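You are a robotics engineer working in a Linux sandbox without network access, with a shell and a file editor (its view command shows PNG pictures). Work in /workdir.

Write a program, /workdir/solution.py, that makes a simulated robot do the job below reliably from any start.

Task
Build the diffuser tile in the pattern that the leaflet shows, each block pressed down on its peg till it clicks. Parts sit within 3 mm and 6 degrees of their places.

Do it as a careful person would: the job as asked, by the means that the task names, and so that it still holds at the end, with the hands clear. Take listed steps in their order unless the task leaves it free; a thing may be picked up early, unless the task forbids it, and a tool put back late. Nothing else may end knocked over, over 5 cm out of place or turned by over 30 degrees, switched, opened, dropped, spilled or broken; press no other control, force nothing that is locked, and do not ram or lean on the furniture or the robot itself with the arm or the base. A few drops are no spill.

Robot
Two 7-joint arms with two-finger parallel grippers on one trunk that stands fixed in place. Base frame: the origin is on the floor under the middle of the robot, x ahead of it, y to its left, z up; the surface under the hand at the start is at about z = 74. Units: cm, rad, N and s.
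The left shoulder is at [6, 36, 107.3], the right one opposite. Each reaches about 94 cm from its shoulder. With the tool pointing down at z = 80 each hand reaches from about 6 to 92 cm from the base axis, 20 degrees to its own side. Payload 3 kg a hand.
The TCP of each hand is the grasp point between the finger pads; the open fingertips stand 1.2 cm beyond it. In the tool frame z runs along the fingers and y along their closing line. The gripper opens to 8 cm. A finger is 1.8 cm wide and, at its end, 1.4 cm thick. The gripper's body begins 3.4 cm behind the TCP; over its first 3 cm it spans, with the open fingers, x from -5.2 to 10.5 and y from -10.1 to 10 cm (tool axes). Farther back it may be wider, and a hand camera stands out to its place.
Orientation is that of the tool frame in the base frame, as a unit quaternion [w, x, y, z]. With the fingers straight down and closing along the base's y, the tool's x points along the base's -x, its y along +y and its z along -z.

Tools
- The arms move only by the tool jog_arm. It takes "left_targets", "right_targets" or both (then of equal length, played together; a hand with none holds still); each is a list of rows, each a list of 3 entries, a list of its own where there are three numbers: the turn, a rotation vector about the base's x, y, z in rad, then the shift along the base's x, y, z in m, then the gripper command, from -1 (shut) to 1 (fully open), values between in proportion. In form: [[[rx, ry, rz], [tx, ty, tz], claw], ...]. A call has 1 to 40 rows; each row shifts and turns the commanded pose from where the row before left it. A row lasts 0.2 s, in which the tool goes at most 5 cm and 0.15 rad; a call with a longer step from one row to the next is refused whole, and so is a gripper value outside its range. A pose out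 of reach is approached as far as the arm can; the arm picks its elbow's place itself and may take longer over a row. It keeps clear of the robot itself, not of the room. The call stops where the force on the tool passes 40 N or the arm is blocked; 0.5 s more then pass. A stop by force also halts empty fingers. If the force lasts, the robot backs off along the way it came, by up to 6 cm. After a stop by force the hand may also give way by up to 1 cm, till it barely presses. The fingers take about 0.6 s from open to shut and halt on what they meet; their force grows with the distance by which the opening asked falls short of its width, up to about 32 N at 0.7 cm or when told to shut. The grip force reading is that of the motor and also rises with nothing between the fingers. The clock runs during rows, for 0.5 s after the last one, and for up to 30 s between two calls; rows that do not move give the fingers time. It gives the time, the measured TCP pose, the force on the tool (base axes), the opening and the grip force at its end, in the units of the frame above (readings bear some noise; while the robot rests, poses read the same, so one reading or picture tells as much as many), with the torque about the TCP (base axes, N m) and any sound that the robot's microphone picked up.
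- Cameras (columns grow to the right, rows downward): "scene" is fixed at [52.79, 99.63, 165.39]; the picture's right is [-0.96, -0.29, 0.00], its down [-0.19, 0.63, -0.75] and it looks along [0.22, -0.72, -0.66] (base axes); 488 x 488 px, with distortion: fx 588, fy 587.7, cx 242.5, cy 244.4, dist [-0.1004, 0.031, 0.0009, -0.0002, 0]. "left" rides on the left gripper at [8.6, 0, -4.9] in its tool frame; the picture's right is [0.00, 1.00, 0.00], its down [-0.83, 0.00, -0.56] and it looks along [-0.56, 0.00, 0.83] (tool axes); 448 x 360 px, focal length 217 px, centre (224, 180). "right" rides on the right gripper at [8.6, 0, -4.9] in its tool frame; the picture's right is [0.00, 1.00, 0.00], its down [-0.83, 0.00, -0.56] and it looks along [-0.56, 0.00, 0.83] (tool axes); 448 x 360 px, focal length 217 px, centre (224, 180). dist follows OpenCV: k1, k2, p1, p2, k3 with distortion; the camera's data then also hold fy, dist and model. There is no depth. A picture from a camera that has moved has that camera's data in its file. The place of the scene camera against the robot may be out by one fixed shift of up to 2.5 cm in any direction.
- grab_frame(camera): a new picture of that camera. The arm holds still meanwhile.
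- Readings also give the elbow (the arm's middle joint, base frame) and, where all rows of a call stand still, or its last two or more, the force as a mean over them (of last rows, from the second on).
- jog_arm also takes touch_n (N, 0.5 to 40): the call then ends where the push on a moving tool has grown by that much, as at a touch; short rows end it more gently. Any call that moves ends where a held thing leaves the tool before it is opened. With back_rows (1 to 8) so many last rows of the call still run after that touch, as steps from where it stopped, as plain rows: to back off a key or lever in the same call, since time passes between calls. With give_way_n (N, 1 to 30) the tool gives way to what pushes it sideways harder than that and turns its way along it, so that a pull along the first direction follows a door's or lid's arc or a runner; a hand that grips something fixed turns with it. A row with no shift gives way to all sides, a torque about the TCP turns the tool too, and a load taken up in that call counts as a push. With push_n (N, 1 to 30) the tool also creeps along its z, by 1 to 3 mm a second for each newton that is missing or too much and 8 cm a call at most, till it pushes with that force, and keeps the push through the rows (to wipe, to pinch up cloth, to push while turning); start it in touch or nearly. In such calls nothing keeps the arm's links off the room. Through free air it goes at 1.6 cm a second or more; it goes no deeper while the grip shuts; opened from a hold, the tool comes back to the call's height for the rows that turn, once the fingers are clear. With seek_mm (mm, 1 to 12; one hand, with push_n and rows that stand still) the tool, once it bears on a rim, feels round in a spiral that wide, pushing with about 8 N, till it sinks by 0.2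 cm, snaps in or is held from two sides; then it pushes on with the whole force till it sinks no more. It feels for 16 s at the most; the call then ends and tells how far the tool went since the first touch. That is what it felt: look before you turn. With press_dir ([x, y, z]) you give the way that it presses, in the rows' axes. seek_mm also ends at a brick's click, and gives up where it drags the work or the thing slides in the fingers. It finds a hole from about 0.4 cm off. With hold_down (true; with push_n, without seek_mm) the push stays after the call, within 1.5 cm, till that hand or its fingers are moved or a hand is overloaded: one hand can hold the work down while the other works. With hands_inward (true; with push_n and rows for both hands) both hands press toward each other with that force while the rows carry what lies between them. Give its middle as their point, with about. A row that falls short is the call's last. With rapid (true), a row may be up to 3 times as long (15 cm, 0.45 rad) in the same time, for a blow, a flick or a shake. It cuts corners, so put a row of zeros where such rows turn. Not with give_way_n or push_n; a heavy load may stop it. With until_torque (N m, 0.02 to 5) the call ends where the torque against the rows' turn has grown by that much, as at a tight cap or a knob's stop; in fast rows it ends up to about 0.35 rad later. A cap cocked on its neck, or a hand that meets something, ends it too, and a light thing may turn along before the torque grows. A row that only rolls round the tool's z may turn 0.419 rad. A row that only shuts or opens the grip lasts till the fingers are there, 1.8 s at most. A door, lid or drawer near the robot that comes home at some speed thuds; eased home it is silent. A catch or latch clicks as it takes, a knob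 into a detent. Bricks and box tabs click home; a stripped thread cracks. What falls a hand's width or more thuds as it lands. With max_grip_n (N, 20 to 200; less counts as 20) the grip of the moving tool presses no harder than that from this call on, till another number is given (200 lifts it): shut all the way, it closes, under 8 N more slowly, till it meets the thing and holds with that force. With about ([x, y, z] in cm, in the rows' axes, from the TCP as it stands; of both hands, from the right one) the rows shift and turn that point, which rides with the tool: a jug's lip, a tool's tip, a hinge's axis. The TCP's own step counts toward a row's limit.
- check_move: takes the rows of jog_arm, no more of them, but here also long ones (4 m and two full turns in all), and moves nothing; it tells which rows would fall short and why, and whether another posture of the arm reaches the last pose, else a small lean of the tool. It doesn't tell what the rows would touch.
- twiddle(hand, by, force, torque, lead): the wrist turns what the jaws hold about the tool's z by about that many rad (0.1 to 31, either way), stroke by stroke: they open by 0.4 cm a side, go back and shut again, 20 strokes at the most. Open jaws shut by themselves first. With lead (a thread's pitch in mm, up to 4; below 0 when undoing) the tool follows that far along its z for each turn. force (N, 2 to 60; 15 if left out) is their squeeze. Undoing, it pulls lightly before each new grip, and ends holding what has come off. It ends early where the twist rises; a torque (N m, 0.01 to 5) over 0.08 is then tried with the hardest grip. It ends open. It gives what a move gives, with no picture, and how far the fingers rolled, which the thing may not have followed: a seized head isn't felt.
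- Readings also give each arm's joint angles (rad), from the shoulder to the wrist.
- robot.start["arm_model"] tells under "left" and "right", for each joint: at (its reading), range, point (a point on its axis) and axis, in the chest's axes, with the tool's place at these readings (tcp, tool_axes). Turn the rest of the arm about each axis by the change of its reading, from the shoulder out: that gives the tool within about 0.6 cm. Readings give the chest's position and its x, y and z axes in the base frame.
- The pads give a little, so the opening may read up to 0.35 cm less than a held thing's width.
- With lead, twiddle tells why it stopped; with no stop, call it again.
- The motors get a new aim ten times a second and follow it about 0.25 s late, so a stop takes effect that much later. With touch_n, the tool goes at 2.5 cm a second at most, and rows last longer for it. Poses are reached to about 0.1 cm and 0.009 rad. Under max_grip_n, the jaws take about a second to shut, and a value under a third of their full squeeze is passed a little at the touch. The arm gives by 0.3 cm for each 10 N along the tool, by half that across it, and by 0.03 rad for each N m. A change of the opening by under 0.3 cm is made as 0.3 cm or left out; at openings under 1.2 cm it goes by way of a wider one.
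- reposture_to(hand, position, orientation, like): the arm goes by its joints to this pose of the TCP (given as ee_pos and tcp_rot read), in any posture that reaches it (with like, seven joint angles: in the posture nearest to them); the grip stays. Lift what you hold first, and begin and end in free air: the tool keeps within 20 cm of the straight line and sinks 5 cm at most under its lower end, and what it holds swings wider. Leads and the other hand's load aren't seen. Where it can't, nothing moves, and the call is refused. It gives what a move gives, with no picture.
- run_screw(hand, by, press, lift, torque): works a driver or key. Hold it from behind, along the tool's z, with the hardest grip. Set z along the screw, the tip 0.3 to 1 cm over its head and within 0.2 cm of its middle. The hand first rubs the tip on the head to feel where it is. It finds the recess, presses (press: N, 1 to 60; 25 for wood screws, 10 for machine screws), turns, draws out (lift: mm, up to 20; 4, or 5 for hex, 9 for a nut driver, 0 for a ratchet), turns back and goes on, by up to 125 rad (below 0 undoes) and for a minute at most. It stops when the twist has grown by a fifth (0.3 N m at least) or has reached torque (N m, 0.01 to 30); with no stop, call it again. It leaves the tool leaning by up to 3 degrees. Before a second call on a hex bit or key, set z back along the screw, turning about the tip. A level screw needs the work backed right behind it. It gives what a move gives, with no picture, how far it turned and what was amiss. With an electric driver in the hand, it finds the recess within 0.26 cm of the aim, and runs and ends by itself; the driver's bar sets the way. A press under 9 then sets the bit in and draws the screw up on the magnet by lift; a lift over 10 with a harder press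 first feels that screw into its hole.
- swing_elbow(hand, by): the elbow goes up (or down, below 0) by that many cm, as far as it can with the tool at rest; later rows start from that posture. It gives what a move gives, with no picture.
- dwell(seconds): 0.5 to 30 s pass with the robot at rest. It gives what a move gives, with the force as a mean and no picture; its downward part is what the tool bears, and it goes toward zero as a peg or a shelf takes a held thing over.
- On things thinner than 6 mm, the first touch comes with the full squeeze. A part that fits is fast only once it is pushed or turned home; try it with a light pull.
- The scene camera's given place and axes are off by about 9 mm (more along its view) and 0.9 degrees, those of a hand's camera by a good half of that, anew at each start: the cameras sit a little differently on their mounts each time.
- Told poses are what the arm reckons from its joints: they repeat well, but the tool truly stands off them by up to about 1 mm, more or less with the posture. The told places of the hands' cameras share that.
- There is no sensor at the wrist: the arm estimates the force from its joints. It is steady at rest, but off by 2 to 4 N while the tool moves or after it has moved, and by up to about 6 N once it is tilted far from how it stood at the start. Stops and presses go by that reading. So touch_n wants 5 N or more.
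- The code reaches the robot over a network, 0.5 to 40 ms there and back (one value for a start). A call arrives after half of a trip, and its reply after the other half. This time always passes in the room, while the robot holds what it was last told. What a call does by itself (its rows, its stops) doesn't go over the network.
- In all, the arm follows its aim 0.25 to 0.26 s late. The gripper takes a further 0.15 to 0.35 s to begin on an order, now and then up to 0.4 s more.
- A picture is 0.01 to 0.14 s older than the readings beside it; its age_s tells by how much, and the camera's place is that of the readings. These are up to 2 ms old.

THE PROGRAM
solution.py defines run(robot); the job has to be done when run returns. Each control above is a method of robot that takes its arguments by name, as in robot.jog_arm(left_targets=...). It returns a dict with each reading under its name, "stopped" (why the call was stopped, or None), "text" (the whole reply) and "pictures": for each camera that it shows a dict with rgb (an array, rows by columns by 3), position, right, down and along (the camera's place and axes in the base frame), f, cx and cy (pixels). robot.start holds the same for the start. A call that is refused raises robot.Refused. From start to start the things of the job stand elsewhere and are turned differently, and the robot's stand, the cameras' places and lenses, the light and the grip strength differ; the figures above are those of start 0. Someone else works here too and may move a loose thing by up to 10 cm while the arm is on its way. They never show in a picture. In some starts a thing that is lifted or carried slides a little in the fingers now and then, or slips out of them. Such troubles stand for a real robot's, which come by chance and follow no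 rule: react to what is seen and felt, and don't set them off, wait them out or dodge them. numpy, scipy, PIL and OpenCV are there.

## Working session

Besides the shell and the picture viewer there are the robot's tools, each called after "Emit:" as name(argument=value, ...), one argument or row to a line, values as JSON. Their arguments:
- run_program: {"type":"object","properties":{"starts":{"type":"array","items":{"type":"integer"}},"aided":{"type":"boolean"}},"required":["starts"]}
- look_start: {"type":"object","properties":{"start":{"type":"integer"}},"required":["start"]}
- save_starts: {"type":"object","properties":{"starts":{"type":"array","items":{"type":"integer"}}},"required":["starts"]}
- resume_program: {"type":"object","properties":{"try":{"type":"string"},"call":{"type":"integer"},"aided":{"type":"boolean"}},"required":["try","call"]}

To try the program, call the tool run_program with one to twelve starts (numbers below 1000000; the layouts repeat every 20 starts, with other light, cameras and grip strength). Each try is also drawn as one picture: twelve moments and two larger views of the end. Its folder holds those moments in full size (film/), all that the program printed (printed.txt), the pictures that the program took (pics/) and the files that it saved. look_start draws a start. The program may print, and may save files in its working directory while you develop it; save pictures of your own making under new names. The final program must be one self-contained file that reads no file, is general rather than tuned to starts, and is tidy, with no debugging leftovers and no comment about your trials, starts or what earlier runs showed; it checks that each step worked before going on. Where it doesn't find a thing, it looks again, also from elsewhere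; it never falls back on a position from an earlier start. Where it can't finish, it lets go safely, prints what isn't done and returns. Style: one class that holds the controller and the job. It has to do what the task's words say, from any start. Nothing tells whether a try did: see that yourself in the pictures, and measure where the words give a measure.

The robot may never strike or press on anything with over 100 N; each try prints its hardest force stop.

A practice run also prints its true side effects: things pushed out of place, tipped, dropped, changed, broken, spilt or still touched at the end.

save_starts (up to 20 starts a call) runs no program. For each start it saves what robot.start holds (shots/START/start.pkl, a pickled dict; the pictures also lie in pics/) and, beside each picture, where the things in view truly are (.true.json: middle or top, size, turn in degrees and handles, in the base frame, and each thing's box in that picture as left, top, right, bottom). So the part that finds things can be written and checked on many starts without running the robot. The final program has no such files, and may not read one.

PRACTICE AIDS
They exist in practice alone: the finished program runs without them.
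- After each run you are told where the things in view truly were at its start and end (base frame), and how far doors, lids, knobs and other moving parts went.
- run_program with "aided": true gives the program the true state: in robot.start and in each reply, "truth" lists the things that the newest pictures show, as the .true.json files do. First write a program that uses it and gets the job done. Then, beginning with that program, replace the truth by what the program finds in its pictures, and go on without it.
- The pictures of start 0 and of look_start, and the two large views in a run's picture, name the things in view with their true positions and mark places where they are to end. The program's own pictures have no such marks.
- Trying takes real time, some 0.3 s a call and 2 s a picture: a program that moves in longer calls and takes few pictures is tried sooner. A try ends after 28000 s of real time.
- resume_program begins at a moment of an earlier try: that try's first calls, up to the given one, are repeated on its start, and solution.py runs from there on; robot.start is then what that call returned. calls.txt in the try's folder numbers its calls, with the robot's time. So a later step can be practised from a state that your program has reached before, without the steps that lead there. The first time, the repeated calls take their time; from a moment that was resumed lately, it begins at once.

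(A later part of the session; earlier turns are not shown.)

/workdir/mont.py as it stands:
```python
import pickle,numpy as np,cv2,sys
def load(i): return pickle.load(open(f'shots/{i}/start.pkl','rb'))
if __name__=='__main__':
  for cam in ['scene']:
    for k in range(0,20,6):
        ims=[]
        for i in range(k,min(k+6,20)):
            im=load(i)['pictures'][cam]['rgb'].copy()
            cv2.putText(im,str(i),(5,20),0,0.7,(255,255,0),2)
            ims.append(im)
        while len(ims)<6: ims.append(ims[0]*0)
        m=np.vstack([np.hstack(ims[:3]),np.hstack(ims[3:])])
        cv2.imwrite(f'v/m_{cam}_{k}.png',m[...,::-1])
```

View /workdir/runs/002_start13/pics/000_scene.png

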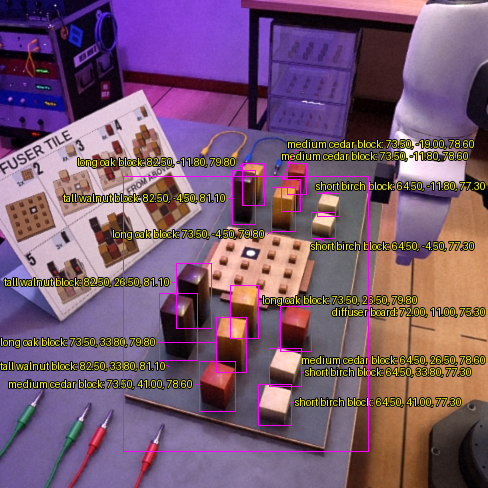

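```bash
cd /workdir; cat > t2.py <<'E'
from mont import *
def ray(p,u,v):
    K=np.array([[p['f'],0,p['cx']],[0,p.get('fy',p['f']),p['cy']],[0,0,1.]])
    x,y=cv2.undistortPoints(np.array([[[u,v]]],float),K,np.array(p.get('dist',[0]*5),float))[0,0]
    d=p['right']*x+p['down']*y+p['along'];return p['position'],d/np.linalg.norm(d)
def tri(obs):
    A=np.zeros((3,3));b=np.zeros(3)
    for i,u,v in obs:
        o,d=ray(load(i)['pictures']['scene'],u,v);M=np.eye(3)-np.outer(d,d);A+=M;b+=M@o
    return np.linalg.solve(A,b)
print(tri([(0,140,110),(7,974-488+12,657-488)]))
print('TL',tri([(0,33,208),(2,1340-976,115),(3,331,631-488),(11,1333-976,591-488)]))
print('TR',tri([(0,140,110),(3,440,720-488),(11,1455-976,695-488)]))
print('BL',tri([(0,122,322),(2,1279-976,214),(3,286,709-488)]))
print('BR',tri([(0,203,208),(2,1389-976,334),(3,362,805-488)]))
for i in range(20):
    p=load(i)['pictures']['scene']; print(i,p['position'],p['f'],p['rgb'].shape)
ims=[np.hstack([load(i)['pictures'][c]['rgb'] for i in range(k,k+3)]) for k in (2,5) for c in ('left','right')]
cv2.imwrite('v/a.png',np.vstack(ims)[...,::-1])
E
python3 t2.py
```

```text
[113.08843799 -13.82068379  98.9283072 ]
TL [111.34855894  29.9801676   99.93931195]
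TR [114.89615827 -11.19655103 102.39684868]
BL [99.0589824  28.33063069 72.42304315]
BR [101.0195166  -15.19432222  72.28307163]
0 [ 52.79  99.63 165.39] 588.0 (488, 488, 3)
1 [ 63.47 103.25 161.6 ] 588.0 (488, 488, 3)
2 [ 40.37 -75.63 162.62] 588.0 (488, 488, 3)
3 [ 40.37 -84.19 217.66] 588.0 (488, 488, 3)
4 [ 23.58  99.5  153.71] 588.0 (488, 488, 3)
5 [ 44.08 -30.53 156.43] 406.8 (488, 488, 3)
6 [ 48.9   59.87 153.87] 461.5 (488, 488, 3)
7 [ 17.15 -38.81 176.27] 576.5 (488, 488, 3)
8 [ 68.5   63.9  155.93] 443.3 (488, 488, 3)
9 [ 49.87  83.37 181.25] 588.0 (488, 488, 3)
10 [ 50.62  74.15 138.34] 468.8 (488, 488, 3)
11 [ 52.05 -63.94 183.96] 588.0 (488, 488, 3)
12 [ 60.81 -62.63 140.1 ] 490.3 (488, 488, 3)
13 [ 58.95  80.73 143.32] 496.7 (488, 488, 3)
14 [ 65.04 -50.01 153.23] 482.4 (488, 488, 3)
15 [ 46.03 -54.41 187.7 ] 588.0 (488, 488, 3)
16 [ 65.3   65.51 151.56] 435.8 (488, 488, 3)
17 [ 61.38 -55.98 148.72] 503.5 (488, 488, 3)
18 [ 48.1  -86.01 154.49] 588.0 (488, 488, 3)
19 [ 61.63  68.56 159.84] 474.0 (488, 488, 3)
```

View /workdir/v/a.png

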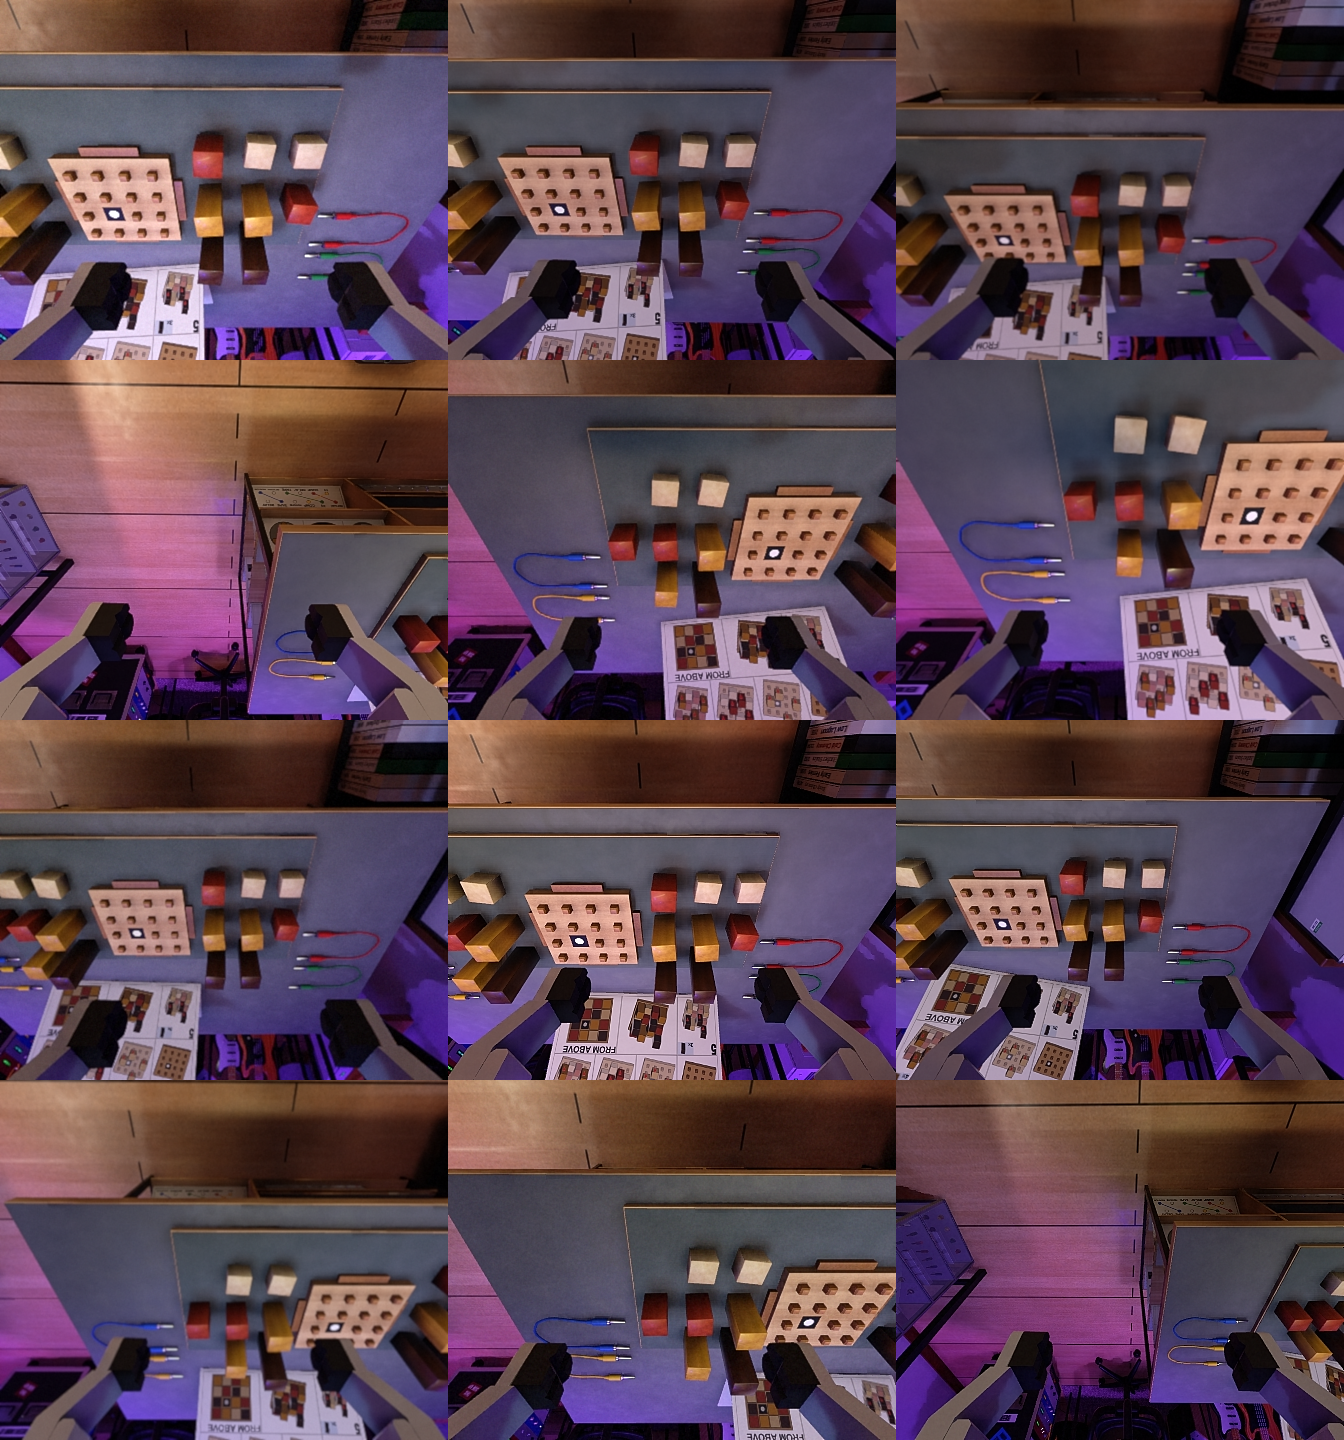

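```bash
cd /workdir; cat > lib0.py <<'E'
import numpy as np, pickle, cv2
from scipy.spatial.transform import Rotation as Rot
DOWN=np.diag([-1.,1,-1])
def ori(yaw=0,lean=0):
    return Rot.from_euler('z',yaw,degrees=True).as_matrix()@Rot.from_euler('y',-lean,degrees=True).as_matrix()@DOWN
class X:
    def __init__(s,robot):
        s.r=robot;s.last=robot.start;s.grip={'left':1.,'right':1.};s.log=[]
    def pose(s,h):
        q=s.last[h+'_tcp_rot'];return np.array(s.last[h+'_ee_pos'],float),Rot.from_quat([*q[1:],q[0]]).as_matrix()
    def rows(s,h,p,R,step=4.,g=None):
        p0,R0=s.pose(h)
        if R is None:R=R0
        if g is not None:s.grip[h]=g
        rv=Rot.from_matrix(R@R0.T).as_rotvec();d=np.array(p,float)-p0
        n=int(max(1,np.ceil(np.linalg.norm(d)/step),np.ceil(np.linalg.norm(rv)/0.14)))
        return [[list(rv/n),list(d/n/100),s.grip[h]]]*n
    def jog(s,h,rows,**k):
        s.last=s.r.jog_arm(**{h+'_targets':rows},**k);return s.last
    def go(s,h,p,R=None,step=4.,g=None,**k):
        o=s.jog(h,s.rows(h,p,R,step,g),**k)
        pp,RR=s.pose(h)
        print('go',h,np.round(p,2),'->',pp,'rot err',None if R is None else np.round(Rot.from_matrix(R@RR.T).as_rotvec(),4),o['stopped'],o[h+'_force'],o[h+'_width'],o['time_s'],list(o.get('pictures',{})))
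        return o
    def pic(s,c):
        o=s.r.grab_frame(camera=c);p=o['pictures'][c]
        s.log.append({'cam':c,'pic':p,'read':{k:v for k,v in s.last.items() if k!='pictures'},'o':{k:v for k,v in o.items() if k!='pictures'}})
        pickle.dump(s.log,open('log.pkl','wb'));return o
E
cat lib0.py > solution.py; cat >> solution.py <<'E'
def run(robot):
    x=X(robot)
    print([a for a in dir(robot) if not a.startswith('_')])
    o=x.go('left',[70,15,102],ori(0,0)); print(o['text']); print(o.keys())
    o=x.pic('left'); print(o['text']); print(o.keys())
    x.go('left',[80,12,100],ori(0,25)); x.pic('left')
    x.go('left',[88,12,100],ori(0,35)); x.pic('left'); x.pic('scene')
    x.go('left',[90,18,102],ori(0,40)); x.pic('left')
    x.go('left',[90,8,98],ori(-20,35)); x.pic('left')
    x.go('left',[78,11,98],ori(0,0)); x.pic('left')
    x.go('left',[74,11,90],ori(0,0)); x.pic('left')
    x.go('left',[72,11,85],ori(0,0)); x.pic('left'); x.pic('scene')
    x.go('left',[72,11,98],ori(0,0))
    print(robot.check_move(left_targets=x.rows('left',[81.6,4.4,80],ori(0,0),100))['text'])
    print(robot.check_move(left_targets=x.rows('left',[81.6,4.4,80],ori(0,15),100)))
    x.go('left',[72,20,98],ori(90,0)); x.pic('left'); x.pic('scene')
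    print(x.last['text'])
    x.go('left',[72,20,98],ori(0,0)); 
    x.go('left',[72,20,98],ori(-90,0)); x.pic('left'); x.pic('scene')
    print(x.last['text'])
E
```

```text
(no output)
```

Emit:
run_program(
  starts=[0],
)

```text
start 0: the program ran to its end; ended at 24 s after 28 calls; force stops 0; side effects: none; picture: runs/003_start0/film.png
truly, at the start (base frame, cm): tall walnut block middle [82.5, 26.5, 81.1], turned -97.0 degrees; tall walnut block middle [82.5, -4.5, 81.1], turned -90.0 degrees; tall walnut block middle [82.5, 33.8, 81.1], turned -92.0 degrees; long oak block middle [82.5, -11.8, 79.8], turned -95.0 degrees; long oak block middle [73.5, 26.5, 79.8], turned -86.0 degrees; long oak block middle [73.5, -4.5, 79.8], turned -89.0 degrees; long oak block middle [73.5, 33.8, 79.8], turned -85.0 degrees; medium cedar block middle [73.5, -11.8, 78.6], turned -87.0 degrees; medium cedar block middle [73.5, 41.0, 78.6], turned -97.0 degrees; medium cedar block middle [73.5, -19.0, 78.6], turned -89.0 degrees; medium cedar block middle [64.5, 26.5, 78.6], turned -93.0 degrees; short birch block middle [64.5, -4.5, 77.3], turned -98.0 degrees; short birch block middle [64.5, 33.8, 77.3], turned -95.0 degrees; short birch block middle [64.5, -11.8, 77.3], turned -94.0 degrees; short birch block middle [64.5, 41.0, 77.3], turned -91.0 degrees; diffuser board middle [72.0, 11.0, 75.3], turned -90.0 degrees
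truly, at the end (base frame, cm): tall walnut block middle [82.5, 26.5, 81.1], turned -97.0 degrees; tall walnut block middle [82.5, -4.5, 81.1], turned -90.0 degrees; tall walnut block middle [82.5, 33.8, 81.1], turned -92.0 degrees; long oak block middle [82.5, -11.8, 79.8], turned -95.0 degrees; long oak block middle [73.5, 26.5, 79.8], turned -86.0 degrees; long oak block middle [73.5, -4.5, 79.8], turned -89.0 degrees; long oak block middle [73.5, 33.8, 79.8], turned -85.0 degrees; medium cedar block middle [73.5, -11.8, 78.6], turned -87.0 degrees; medium cedar block middle [73.5, 41.0, 78.6], turned -97.0 degrees; medium cedar block middle [73.5, -19.0, 78.6], turned -89.0 degrees; medium cedar block middle [64.5, 26.5, 78.6], turned -93.0 degrees; short birch block middle [64.5, -4.5, 77.3], turned -98.0 degrees; short birch block middle [64.5, 33.8, 77.3], turned -95.0 degrees; short birch block middle [64.5, -11.8, 77.3], turned -94.0 degrees; short birch block middle [64.5, 41.0, 77.3], turned -91.0 degrees; diffuser back plate middle [75.0, 11.0, 77.2], turned -90.0 degrees

go left [74 11 90] -> [74.02 11.03 89.98] rot err [-0.002  0.004  0.002] None [0.2, -0.3, 0.8] 7.99 12.6 []
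go left [72 11 85] -> [71.99 11.   85.05] rot err [ 0.002 -0.004  0.002] None [1.5, -0.3, 0.3] 7.99 13.6 []
go left [72 11 98] -> [71.98 11.08 97.98] rot err [ 0.004 -0.002  0.   ] None [0.2, -0.7, -2.0] 7.99 15.0 []
left hand would fall short: row 1 (row 1: the arm is stretched; short by 2.3 cm and 0.0 rad; no clear posture reaches the last pose from here; it does with the tool turned by [0.0, -0.524, 0.0] rad about the base axes)
{'stopped': None, 'text': 'every row is in reach', 'every row is in reach': '', 'pictures': {}}
go left [72 20 98] -> [71.97 19.87 97.94] rot err [ 0.0014  0.0014 -0.0071] None [0.5, 0.0, -0.7] 7.99 18.1 []
time_s: 18.1
left_ee_pos: [71.97, 19.87, 97.94]
left_tcp_rot: [0.0, 0.71, -0.705, 0.001]
left_force: [0.5, 0.0, -0.7]
left_wrist_torque: [0.09, 0.03, 0.11]
left_width: 7.99
left_finger_force: 0.1
left_joint angles: [0.29, 0.482, -0.059, 1.635, 0.033, 1.023, 1.798]
left_elbow: [27.2, 30.19, 131.51]
right_ee_pos: [56.67, -14.35, 109.73]
right_tcp_rot: [0.0, 0.0, 1.0, 0.0]
right_force: [-2.2, 0.6, -1.9]
right_wrist_torque: [-0.13, -0.12, -0.04]
right_width: 7.99
right_finger_force: 0.0
right_joint angles: [0.269, -0.009, 0.134, 2.011, 0.002, 1.14, 0.403]
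right_elbow: [13.28, -32.8, 139.01]
left joints allow a turn about the tool's z of: [5.934, -0.349]
chest position: [0.02, -0.01, 107.29]
chest axes: [[1.0, 0.0, -0.0001], [0.0, 1.0, 0.0], [0.0001, 0.0, 1.0]]
go left [72 20 98] -> [71.99 20.02 98.09] rot err [-0.006  0.006  0.002] None [0.1, -0.3, -0.1] 7.99 21.2 []
go left [72 20 98] -> [72.   20.05 97.98] rot err [-0.0057 -0.0057  0.0057] None [0.8, -0.6, -0.1] 7.99 24.2 []
time_s: 24.2
left_ee_pos: [72.0, 20.05, 97.98]
left_tcp_rot: [-0.004, 0.709, 0.705, 0.0]
left_force: [0.8, -0.6, -0.1]
left_wrist_torque: [0.16, 0.03, 0.05]
left_width: 7.99
left_finger_force: 0.0
left_joint angles: [-0.101, 0.52, 0.407, 1.62, -0.232, 1.054, -1.201]
left_elbow: [28.51, 35.0, 130.89]
right_ee_pos: [56.67, -14.36, 109.72]
right_tcp_rot: [0.0, 0.0, 1.0, 0.0]
right_force: [-1.9, 0.5, -1.2]
right_wrist_torque: [-0.13, -0.09, 0.0]
right_width: 7.99
right_finger_force: 0.0
right_joint angles: [0.269, -0.009, 0.134, 2.011, 0.002, 1.14, 0.403]
right_elbow: [13.28, -32.8, 139.01]
left joints allow a turn about the tool's z of: [2.793, -3.491]
chest position: [0.01, -0.01, 107.29]
chest axes: [[1.0, 0.0, 0.0], [0.0, 1.0, 0.0], [0.0, 0.0, 1.0]]
```

```bash
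cd /workdir; ls runs/003_start0 runs/003_start0/pics; head -c 3500 runs/003_start0/printed.txt; cat runs/003_start0/calls.txt | cut -c1-200 | head -8
python3 -c "
import pickle,cv2,numpy as np
L=pickle.load(open('runs/003_start0/log.pkl','rb'))
h=[l['pic']['rgb'] for l in L if l['cam']=='left']
h=[cv2.rotate(i,cv2.ROTATE_180) for i in h]
cv2.imwrite('v/a.png',np.vstack([np.hstack(h[0:3]),np.hstack(h[3:6]),np.hstack(h[6:9])])[...,::-1])
cv2.imwrite('v/b.png',cv2.resize(h[2],None,fx=3,fy=3,interpolation=cv2.INTER_CUBIC)[...,::-1])
s=[l['pic']['rgb'] for l in L if l['cam']=='scene']
cv2.imwrite('v/c.png',np.vstack([np.hstack(s[:2]),np.hstack(s[2:])])[...,::-1])
"
```

```text
runs/003_start0:
calls.txt
film
film.png
log.pkl
pics
printed.txt
solution.py

runs/003_start0/pics:
000_left.json
000_left.png
000_right.json
000_right.png
000_scene.json
000_scene.png
002_left.json
002_left.png
004_left.json
004_left.png
007_left.json
007_left.png
008_scene.json
008_scene.png
010_left.json
010_left.png
012_left.json
012_left.png
015_left.json
015_left.png
017_left.json
017_left.png
019_left.json
019_left.png
020_scene.json
020_scene.png
025_left.json
025_left.png
026_scene.json
026_scene.png
030_left.json
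030_left.png
031_scene.json
031_scene.png
['Refused', 'start']
go left [ 70  15 102] -> [ 70.05  14.97 101.98] rot err [-0.002 -0.002  0.   ] None [0.2, -0.6, -1.5] 7.99 2.0 []
time_s: 2.0
left_ee_pos: [70.05, 14.97, 101.98]
left_tcp_rot: [-0.001, 0.0, 1.0, 0.001]
left_force: [0.2, -0.6, -1.5]
left_wrist_torque: [-0.02, 0.18, 0.05]
left_width: 7.99
left_finger_force: 0.0
left_joint angles: [0.199, 0.433, 0.141, 1.607, -0.068, 1.108, 0.358]
left_elbow: [25.98, 30.81, 132.51]
right_ee_pos: [56.65, -14.35, 109.73]
right_tcp_rot: [0.0, 0.0, 1.0, 0.0]
right_force: [-1.2, 0.6, -2.4]
right_wrist_torque: [-0.01, -0.12, 0.02]
right_width: 7.99
right_finger_force: 0.0
right_joint angles: [0.269, -0.009, 0.134, 2.011, 0.002, 1.14, 0.403]
right_elbow: [13.28, -32.8, 139.01]
left joints allow a turn about the tool's z of: [4.363, -1.745]
chest position: [-0.01, 0.0, 107.29]
chest axes: [[1.0, -0.0001, 0.0001], [0.0001, 1.0, -0.0001], [-0.0001, 0.0001, 1.0]]
dict_keys(['stopped', 'text', 'time_s', 'left_ee_pos', 'left_tcp_rot', 'left_force', 'left_wrist_torque', 'left_width', 'left_finger_force', 'left_joint angles', 'left_elbow', 'right_ee_pos', 'right_tcp_rot', 'right_force', 'right_wrist_torque', 'right_width', 'right_finger_force', 'right_joint angles', 'right_elbow', "left joints allow a turn about the tool's z of", 'chest position', 'chest axes', 'pictures'])
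taken
dict_keys(['stopped', 'text', 'taken', 'pictures'])
go left [ 80  12 100] -> [79.94 12.11 99.97] rot err [0.003  0.0051 0.0048] None [0.9, -1.0, -0.9] 7.99 4.1 []
go left [ 88  12 100] -> [ 88.06  11.93 100.01] rot err [-0.0013 -0.0034 -0.0025] None [1.6, -0.6, -0.6] 7.99 6.1 []
go left [ 90  18 102] -> [ 90.03  17.92 101.99] rot err [-0.0012 -0.0021 -0.0026] None [0.5, -1.4, -1.6] 7.99 7.9 []
go left [90  8 98] -> [90.    8.04 98.08] rot err [ 0.0043 -0.0009 -0.0019] None [-0.4, 0.5, -0.6] 7.99 9.1 []
go left [78 11 98] -> [78.   10.96 97.86] rot err [-0.002  0.002  0.002] None [0.8, 0.6, -0.4] 7.99 11.4 []
go left [74 11 90] -> [74.02 11.03 89.98] rot err [-0.002  0.004  0.002] None [0.2, -0.3, 0.8] 7.99 12.6 []
go left [72 11 85] -> [71.99 11.   85.05] rot err [ 0.002 -0.004  0.002] None [1.5, -0.3, 0.3] 7.99 13.6 []
go left [72 11 98] -> [71.98 11.08 97.98] rot err [ 0.004 -0.002  0.   ] None [0.2, -0.7, -2.0] 7.99 15.0 []
left hand would fall short: row 1 (row 1: the arm is stretched; short by 2.3 cm and 0.0 rad; no clear posture reaches the last pose from here; it does with the tool turned by [0.0, -0.524, 0.0] rad about the base axes)
{'stopped': None, 'text': 'every row is in reach', 'every row is in reach': '', 'pictures': {}}
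go left [72 20 98] -> [71.97 19.87 97.94] rot err [ 0.0014  0.0014 -0.0071] None [0.5, 0.0, -0.7] 7.99 18.1 []
time_s: 18.1
left_ee_pos: [71.97, 19.87, 97.94]
left_tcp_rot: [0.0, 0.71, -0.705, 0.001]
left_force: [0.5, 0.0, -0.7]
left_wrist_torque: [0.09, 0.03, 0.11]
left_width: 7.99
left_finger_force: 0.1
left_joint angles: [0.29, 0.482, -0.059, 1.635, 0.033, 1.023, 1.798]
left_elbow: [27.2, 30.19, 131.51]
right_ee_pos: [56.67, -14.35, 109.73]
right_tcp_rot: [0.0, 0.0, 1.0, 0.0]
right_force: [-2.2, 0.6, -1.9]
right_wrist_torque: [-0.13, -0.12, -0.04]
right_width: 7.99
right_finger_force: 0.0
right_joint angles: [0.269, -0.009, 0.134, 2.011, 0.002, 1.14, 0.403]
right_elbow: [13.28, -32.8, 139.01]
left joints allow a turn about the tool's z of: [5.934, -0.349]
chest position: [0.02, -0.01, 107.29]
chest axes: [[1.0, 0.0, -0.0001], [0.0, 1.0, 0.0], [0.0001, 0.0, 1.0]]
go left [72 20 98] -> [71.991 2.0 s jog_arm
2 2.0 s grab_frame
3 4.1 s jog_arm
4 4.2 s grab_frame
5 6.1 s jog_arm
6 6.1 s grab_frame
7 6.1 s grab_frame
8 7.9 s jog_arm
```

View /workdir/v/a.png

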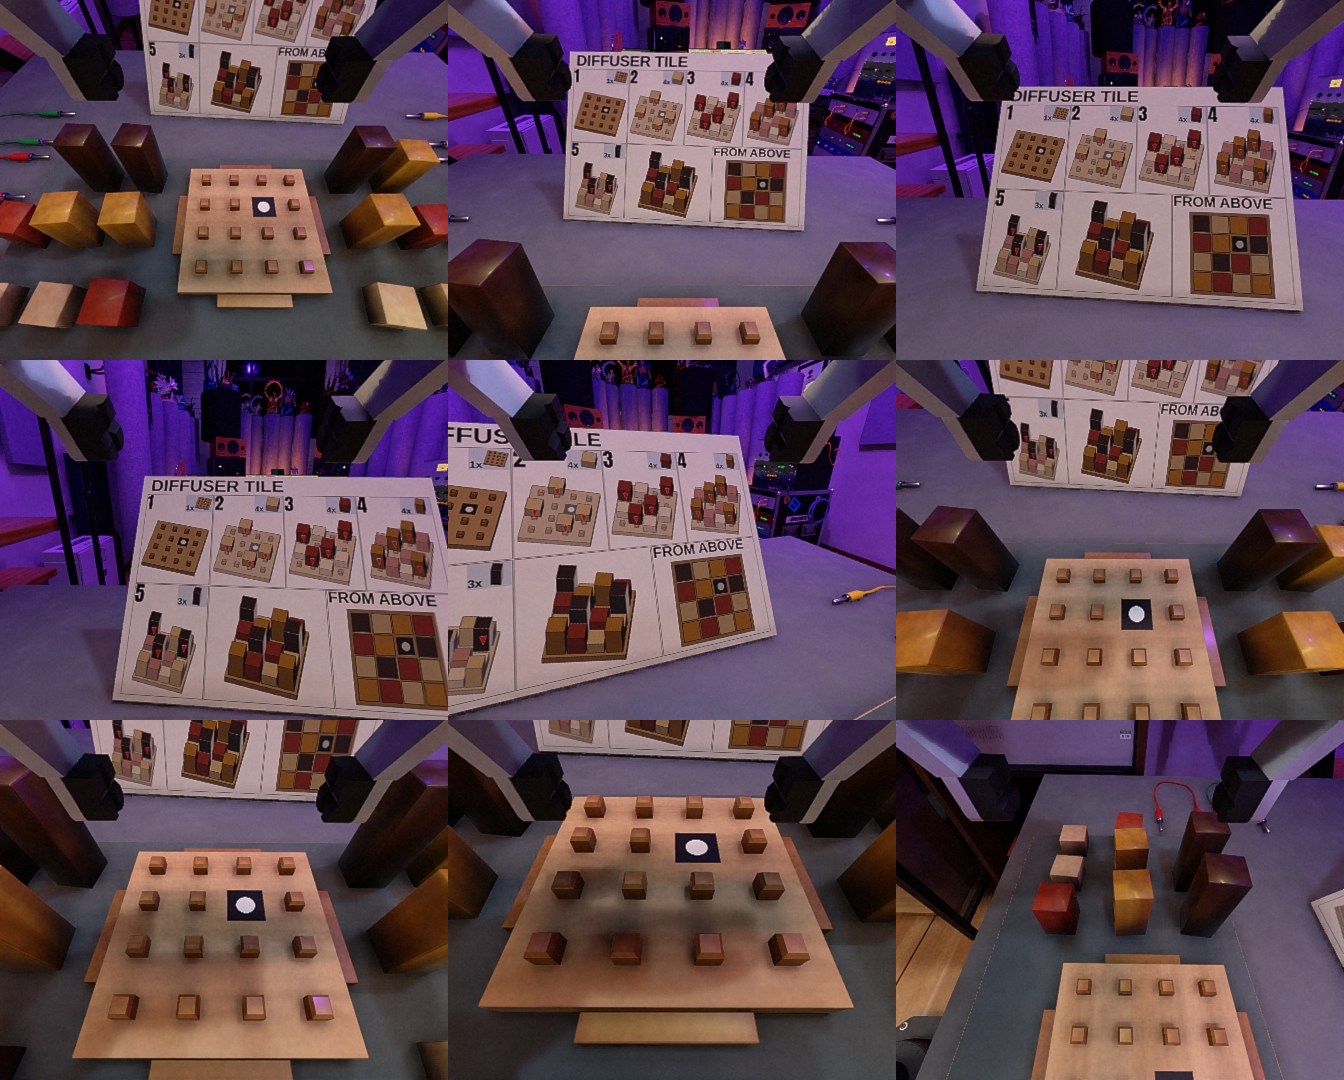

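View /workdir/v/c.png

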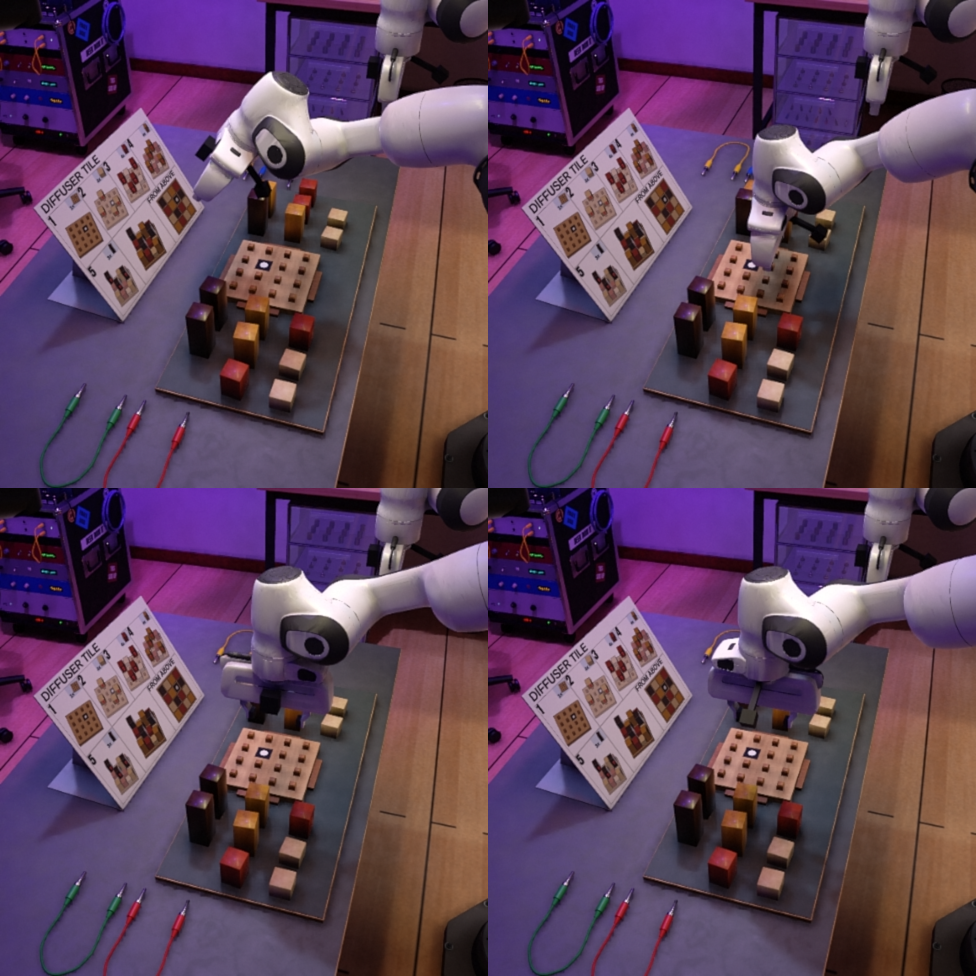

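View /workdir/v/b.png

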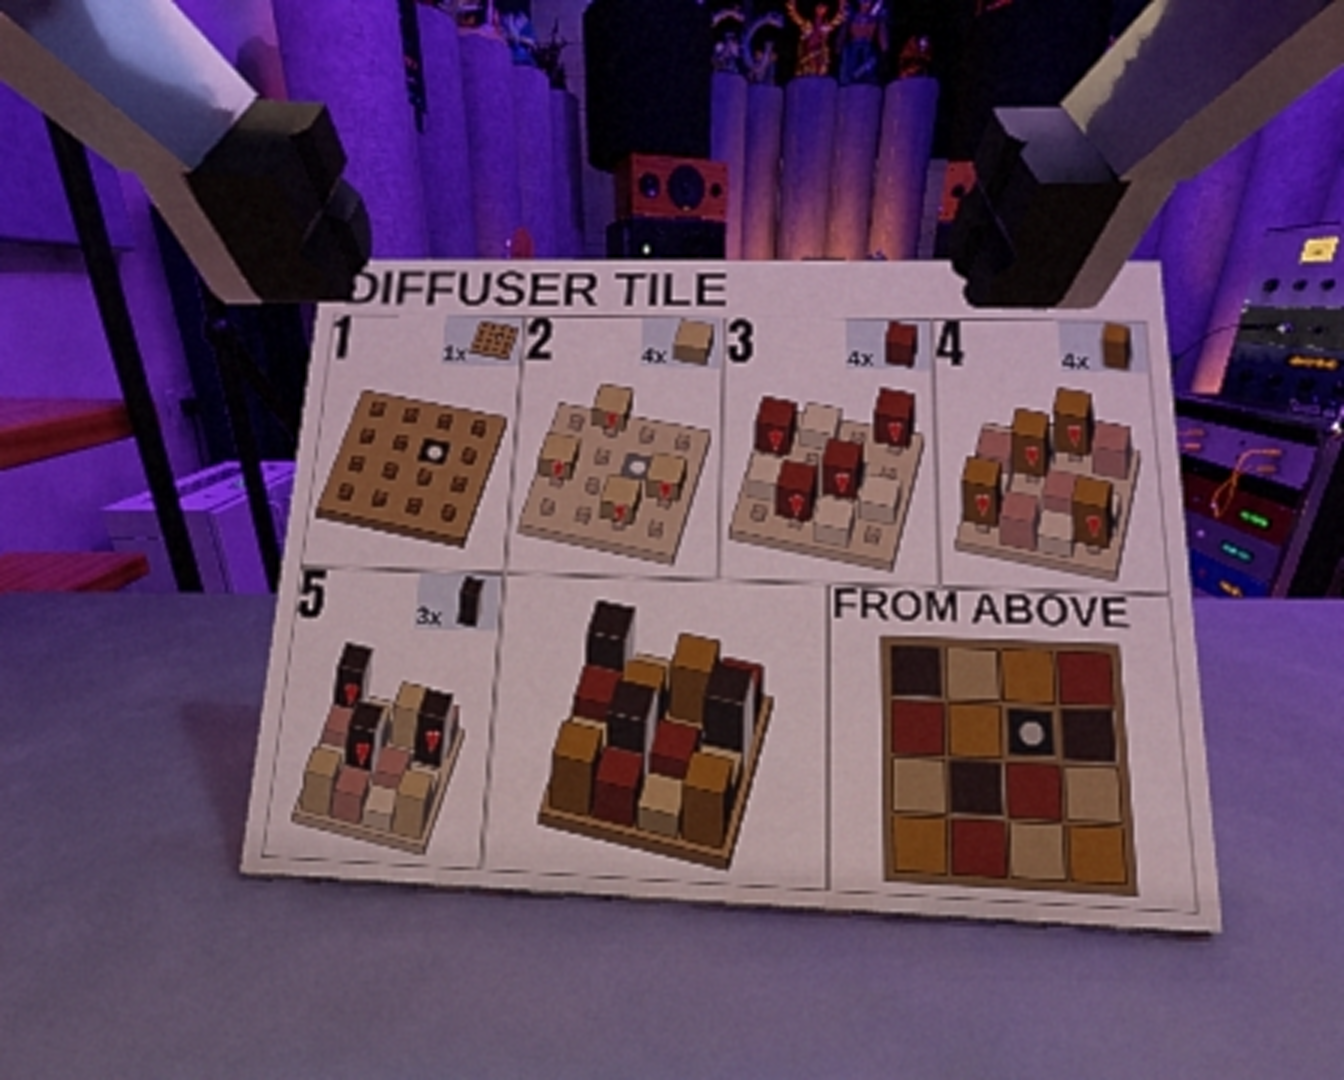

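```bash
cd /workdir; python3 -c "
import pickle,cv2,numpy as np
L=pickle.load(open('runs/003_start0/log.pkl','rb'))
h=[l['pic']['rgb'] for l in L if l['cam']=='left']
i=h[7][40:290,20:430]
cv2.imwrite('v/b.png',cv2.resize(i,None,fx=3,fy=3,interpolation=cv2.INTER_CUBIC)[...,::-1])
s=[l['pic']['rgb'] for l in L if l['cam']=='scene']
cv2.imwrite('v/c.png',cv2.resize(np.hstack([s[1][150:290,220:360],s[2][120:260,200:340]]),None,fx=4,fy=4,interpolation=cv2.INTER_CUBIC)[...,::-1])
"
```

```text
(no output)
```

View /workdir/v/b.png

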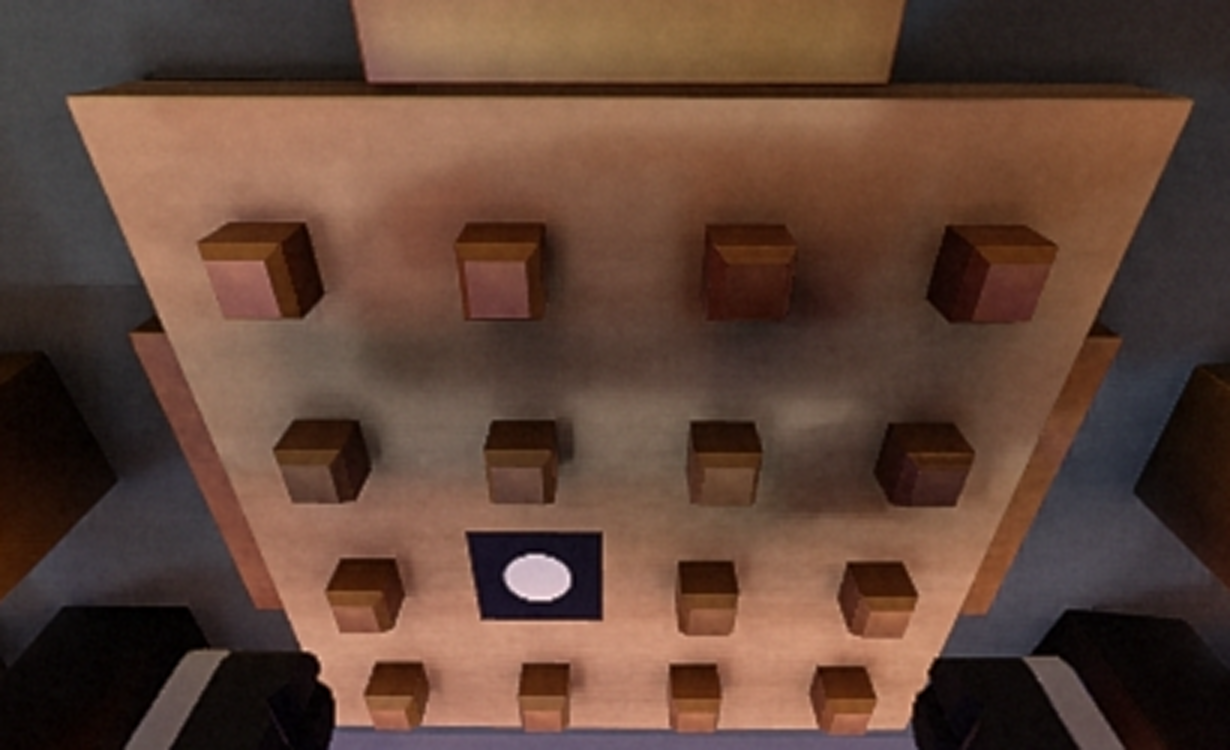

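View /workdir/v/c.png

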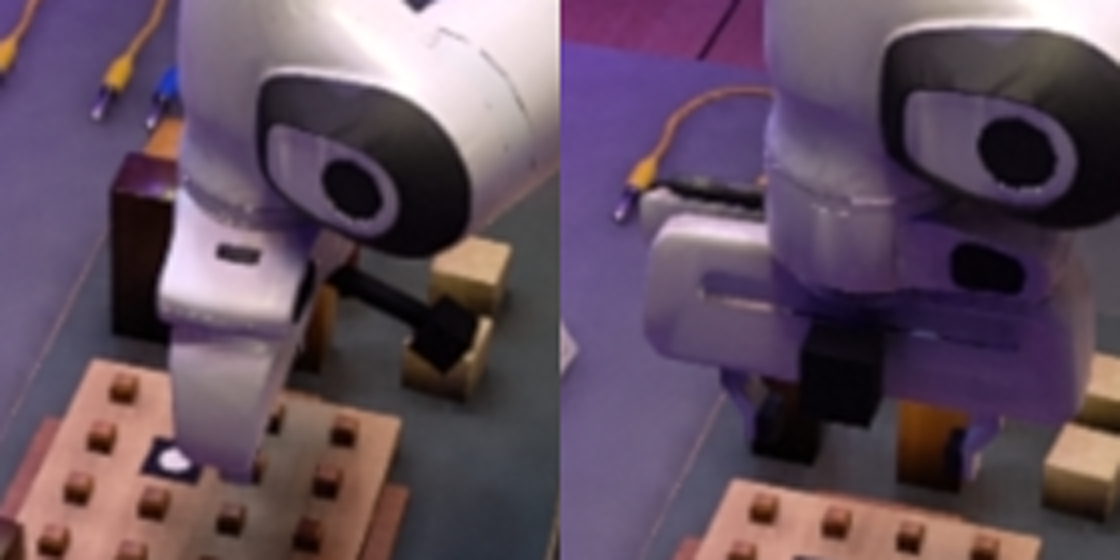

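```bash
cd /workdir; cat > fit0.py <<'E'
import pickle,cv2,numpy as np
from scipy.spatial.transform import Rotation as Rot
from scipy.optimize import least_squares
from scipy.ndimage import map_coordinates
L=pickle.load(open('runs/003_start0/log.pkl','rb'))
P=[l['pic'] for l in L if l['cam']=='left']
V=[P[i] for i in (0,5,6,7,8,9)]
def proj(p,m,X):
    R=np.c_[p['right'],p['down'],p['along']]
    Y=((X-p['position'])@R-m[:3])@Rot.from_rotvec(m[3:6]).as_matrix()
    return Y[:,:2]/Y[:,2:]*(p['f']+m[6])+[p['cx']-.5,p['cy']-.5]
def sq(c,h,z): 
    q=np.array([[1,1],[-1,1],[-1,-1],[1,-1]])*h+c; return np.c_[q,[z]*4]
def model(g,cam,pegs):
    zt,pitch,mk,pw,pt,zc,zp=g
    E=[]
    def ring(q,n): 
        for i in range(4):E.append((q[i],q[(i+1)%4],n))
    ring(sq([75,11],9.2,zt),40)
    ring(sq([75+pitch/2,11-pitch/2],mk,zt),12)
    if pegs:
      for i in range(4):
        for j in range(4):
            if (i,j)==(2,1):continue
            c=np.array([75+(i-1.5)*pitch,11+(j-1.5)*pitch]);c0=np.array([75+(i-1.5)*4.3,11+(j-1.5)*4.3])
            b,m,t=sq(c,pw,zt),sq(c,pw,zc),sq(c,pt,zp)
            ring(t,3)
            N=[[0,1],[-1,0],[0,-1],[1,0]]
            f=[(cam[:2]-c0)@N[k]>2.5 for k in range(4)]
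            for k in range(4):
                if f[k]:E.append((b[k],b[(k+1)%4],3));E.append((m[k],m[(k+1)%4],3))
                if f[k]!=f[k-1] and abs(cam[:2]-c0).min()>2.5:E.append((b[k],m[k],2))
    X=np.vstack([a+(b-a)*((np.arange(n)+1)/(n+1))[:,None] for a,b,n in E]);D=np.vstack([[(b-a)/np.linalg.norm(b-a)]*n for a,b,n in E])
    return X,D
x=np.r_[np.zeros(7),77.6,4.3,1.5,.6,.45,78.5,78.8]
for it,(rng,pegs) in enumerate([(12,0),(8,0),(4,0),(2,0),(2,1),(1.5,1),(1.5,1),(1,1)]):
    obs=[]
    for p in V:
        X,D=model(x[7:],p['position'],pegs);u=proj(p,x,X);t=proj(p,x,X+.01*D)-u;n=np.c_[-t[:,1],t[:,0]]/np.linalg.norm(t,axis=1)[:,None]
        s=np.arange(-rng-.5,rng+.51,.25);q=u[:,None]+s[None,:,None]*n[:,None]
        im=cv2.GaussianBlur(p['rgb'].astype(np.float32),(0,0),.6)
        pr=np.stack([map_coordinates(im[...,c],[q[...,1],q[...,0]],order=3) for c in range(3)],-1)
        g=np.linalg.norm(pr[:,4:]-pr[:,:-4],axis=2);k=g.argmax(1);s=s[2:-2]
        ok=(k>0)&(k<len(s)-1)&(g.max(1)>8)&(u[:,0]>5)&(u[:,0]<443)&(u[:,1]>5)&(u[:,1]<355)&~((u[:,1]>255)&(abs(u[:,0]-224)>90))
        kk=np.clip(k,1,len(s)-2);r=np.arange(len(k));a,b,c=g[r,kk-1],g[r,kk],g[r,kk+1]
        d=s[kk]+.25*.5*(a-c)/np.minimum(a-2*b+c,-1e-6)
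        obs.append((ok,n,u+d[:,None]*n))
    x0=x.copy()
    def res(x):
        o=[]
        for p,(ok,n,w) in zip(V,obs):
            o.append(((proj(p,x,model(x[7:],p['position'],pegs)[0])-w)*n).sum(1)[ok])
        return np.concatenate(o+[(x-x0)*.1])
    S=least_squares(res,x,loss='cauchy',f_scale=max(.3,rng/5));x=S.x
    print(np.round(x,3),np.median(abs(S.fun)),len(S.fun))
ims=[]
for p in V[2:4]:
    im=cv2.resize(p['rgb'],None,fx=3,fy=3,interpolation=cv2.INTER_CUBIC)
    for u in proj(p,x,model(x[7:],p['position'],1)[0]): cv2.circle(im,tuple(int(round(a)) for a in (u+.5)*3-.5),1,(0,255,0),-1)
    ims.append(im[100:850])
cv2.imwrite('v/b.png',ims[1][...,::-1])
E
python3 fit0.py
```

```text
[-2.1300e-01 -2.0760e+00  4.0720e+00 -1.2000e-02 -2.0000e-03 -4.0000e-03
  1.4250e+00  7.3577e+01  4.2840e+00  1.5960e+00  6.0000e-01  4.5000e-01
  7.8500e+01  7.8800e+01] 0.31729007847414015 1012
[-2.2800e-01 -3.1450e+00  5.9820e+00 -8.0000e-03 -2.0000e-03 -5.0000e-03
  2.2500e-01  7.1469e+01  4.3430e+00  1.6670e+00  6.0000e-01  4.5000e-01
  7.8500e+01  7.8800e+01] 0.16497138406797765 1069
[-2.2700e-01 -2.9550e+00  5.7040e+00 -9.0000e-03 -2.0000e-03 -5.0000e-03
  8.1000e-02  7.1819e+01  4.3590e+00  1.6850e+00  6.0000e-01  4.5000e-01
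  7.8500e+01  7.8800e+01] 0.15364908213146763 1076
[-2.2800e-01 -2.8980e+00  5.6210e+00 -9.0000e-03 -2.0000e-03 -5.0000e-03
  4.1000e-02  7.1922e+01  4.3640e+00  1.6840e+00  6.0000e-01  4.5000e-01
  7.8500e+01  7.8800e+01] 0.14627384363829538 1072
[-2.1900e-01 -3.2070e+00  6.0760e+00 -9.0000e-03 -2.0000e-03 -5.0000e-03
  6.0000e-03  7.1378e+01  4.3250e+00  1.6820e+00  6.7200e-01  4.2200e-01
  7.8070e+01  7.8252e+01] 0.1868170712020888 1662
[-2.1800e-01 -3.2020e+00  6.0680e+00 -8.0000e-03 -2.0000e-03 -5.0000e-03
  8.0000e-02  7.1382e+01  4.3170e+00  1.6810e+00  6.7900e-01  4.2800e-01
  7.8085e+01  7.8258e+01] 0.17527004543580596 1640
[-2.1700e-01 -3.2190e+00  6.0940e+00 -8.0000e-03 -2.0000e-03 -5.0000e-03
  8.3000e-02  7.1351e+01  4.3160e+00  1.6810e+00  6.7900e-01  4.3200e-01
  7.8035e+01  7.8229e+01] 0.1770478371077789 1647
[-2.1600e-01 -3.2020e+00  6.0680e+00 -9.0000e-03 -2.0000e-03 -5.0000e-03
  5.2000e-02  7.1385e+01  4.3160e+00  1.6810e+00  6.8000e-01  4.3100e-01
  7.8062e+01  7.8260e+01] 0.1689592330029777 1591
```

View /workdir/v/b.png

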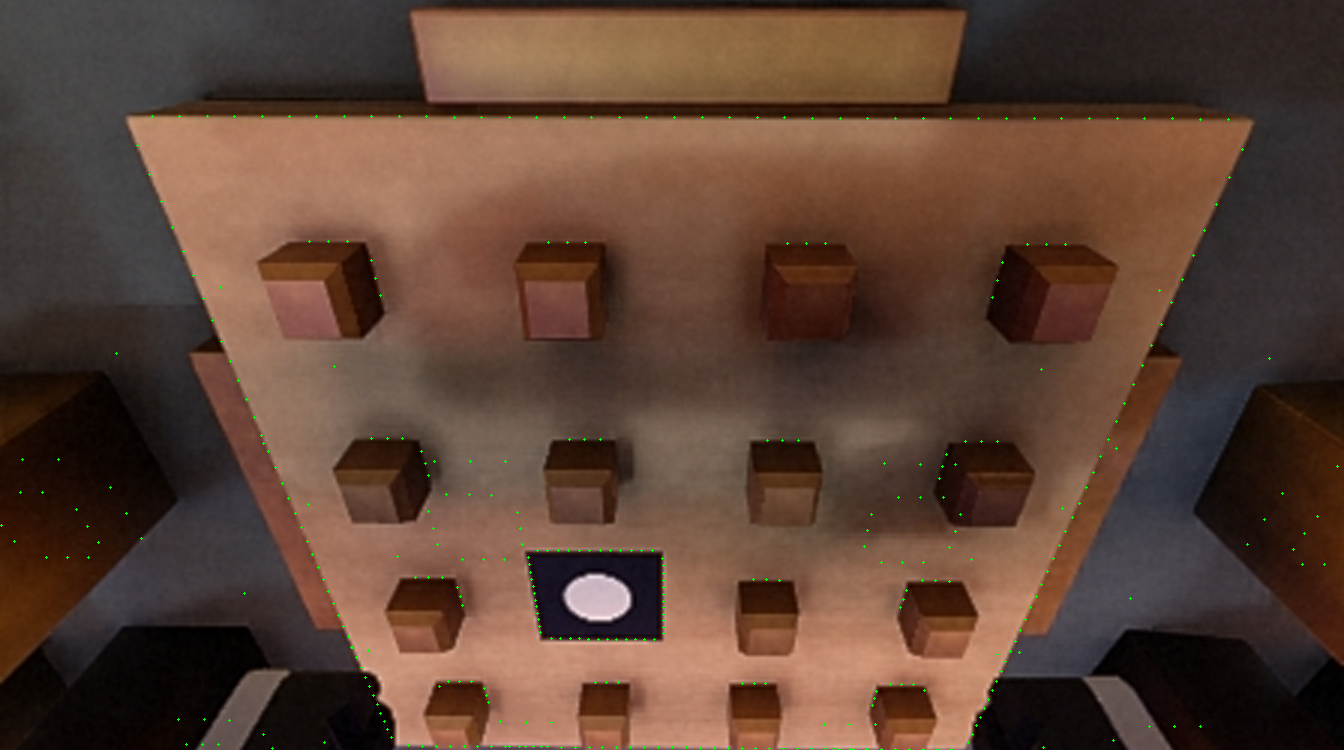

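```bash
cd /workdir; sed -i 's/zt,pitch,mk,pw,pt,zc,zp=g/zt,pitch,mk,pw,pt,zc,zp=g;z0=77.4;zc=zc-zt+z0;zp=zp-zt+z0;zt=z0/; s/77.6,4.3,1.5,.6,.45,78.5,78.8/77.4,4.3,1.68,.68,.45,78.4,78.8/' fit0.py; python3 fit0.py | tail -4
```

```text
  7.8456e+01  7.8790e+01] 0.1916936494508472 2757
[-1.9900e-01  1.5500e-01  1.0580e+00 -9.0000e-03 -3.0000e-03 -6.0000e-03
  4.5600e-01  7.7354e+01  4.3080e+00  1.6840e+00  6.8900e-01  5.0600e-01
  7.8459e+01  7.8788e+01] 0.1711842651104452 2706
```

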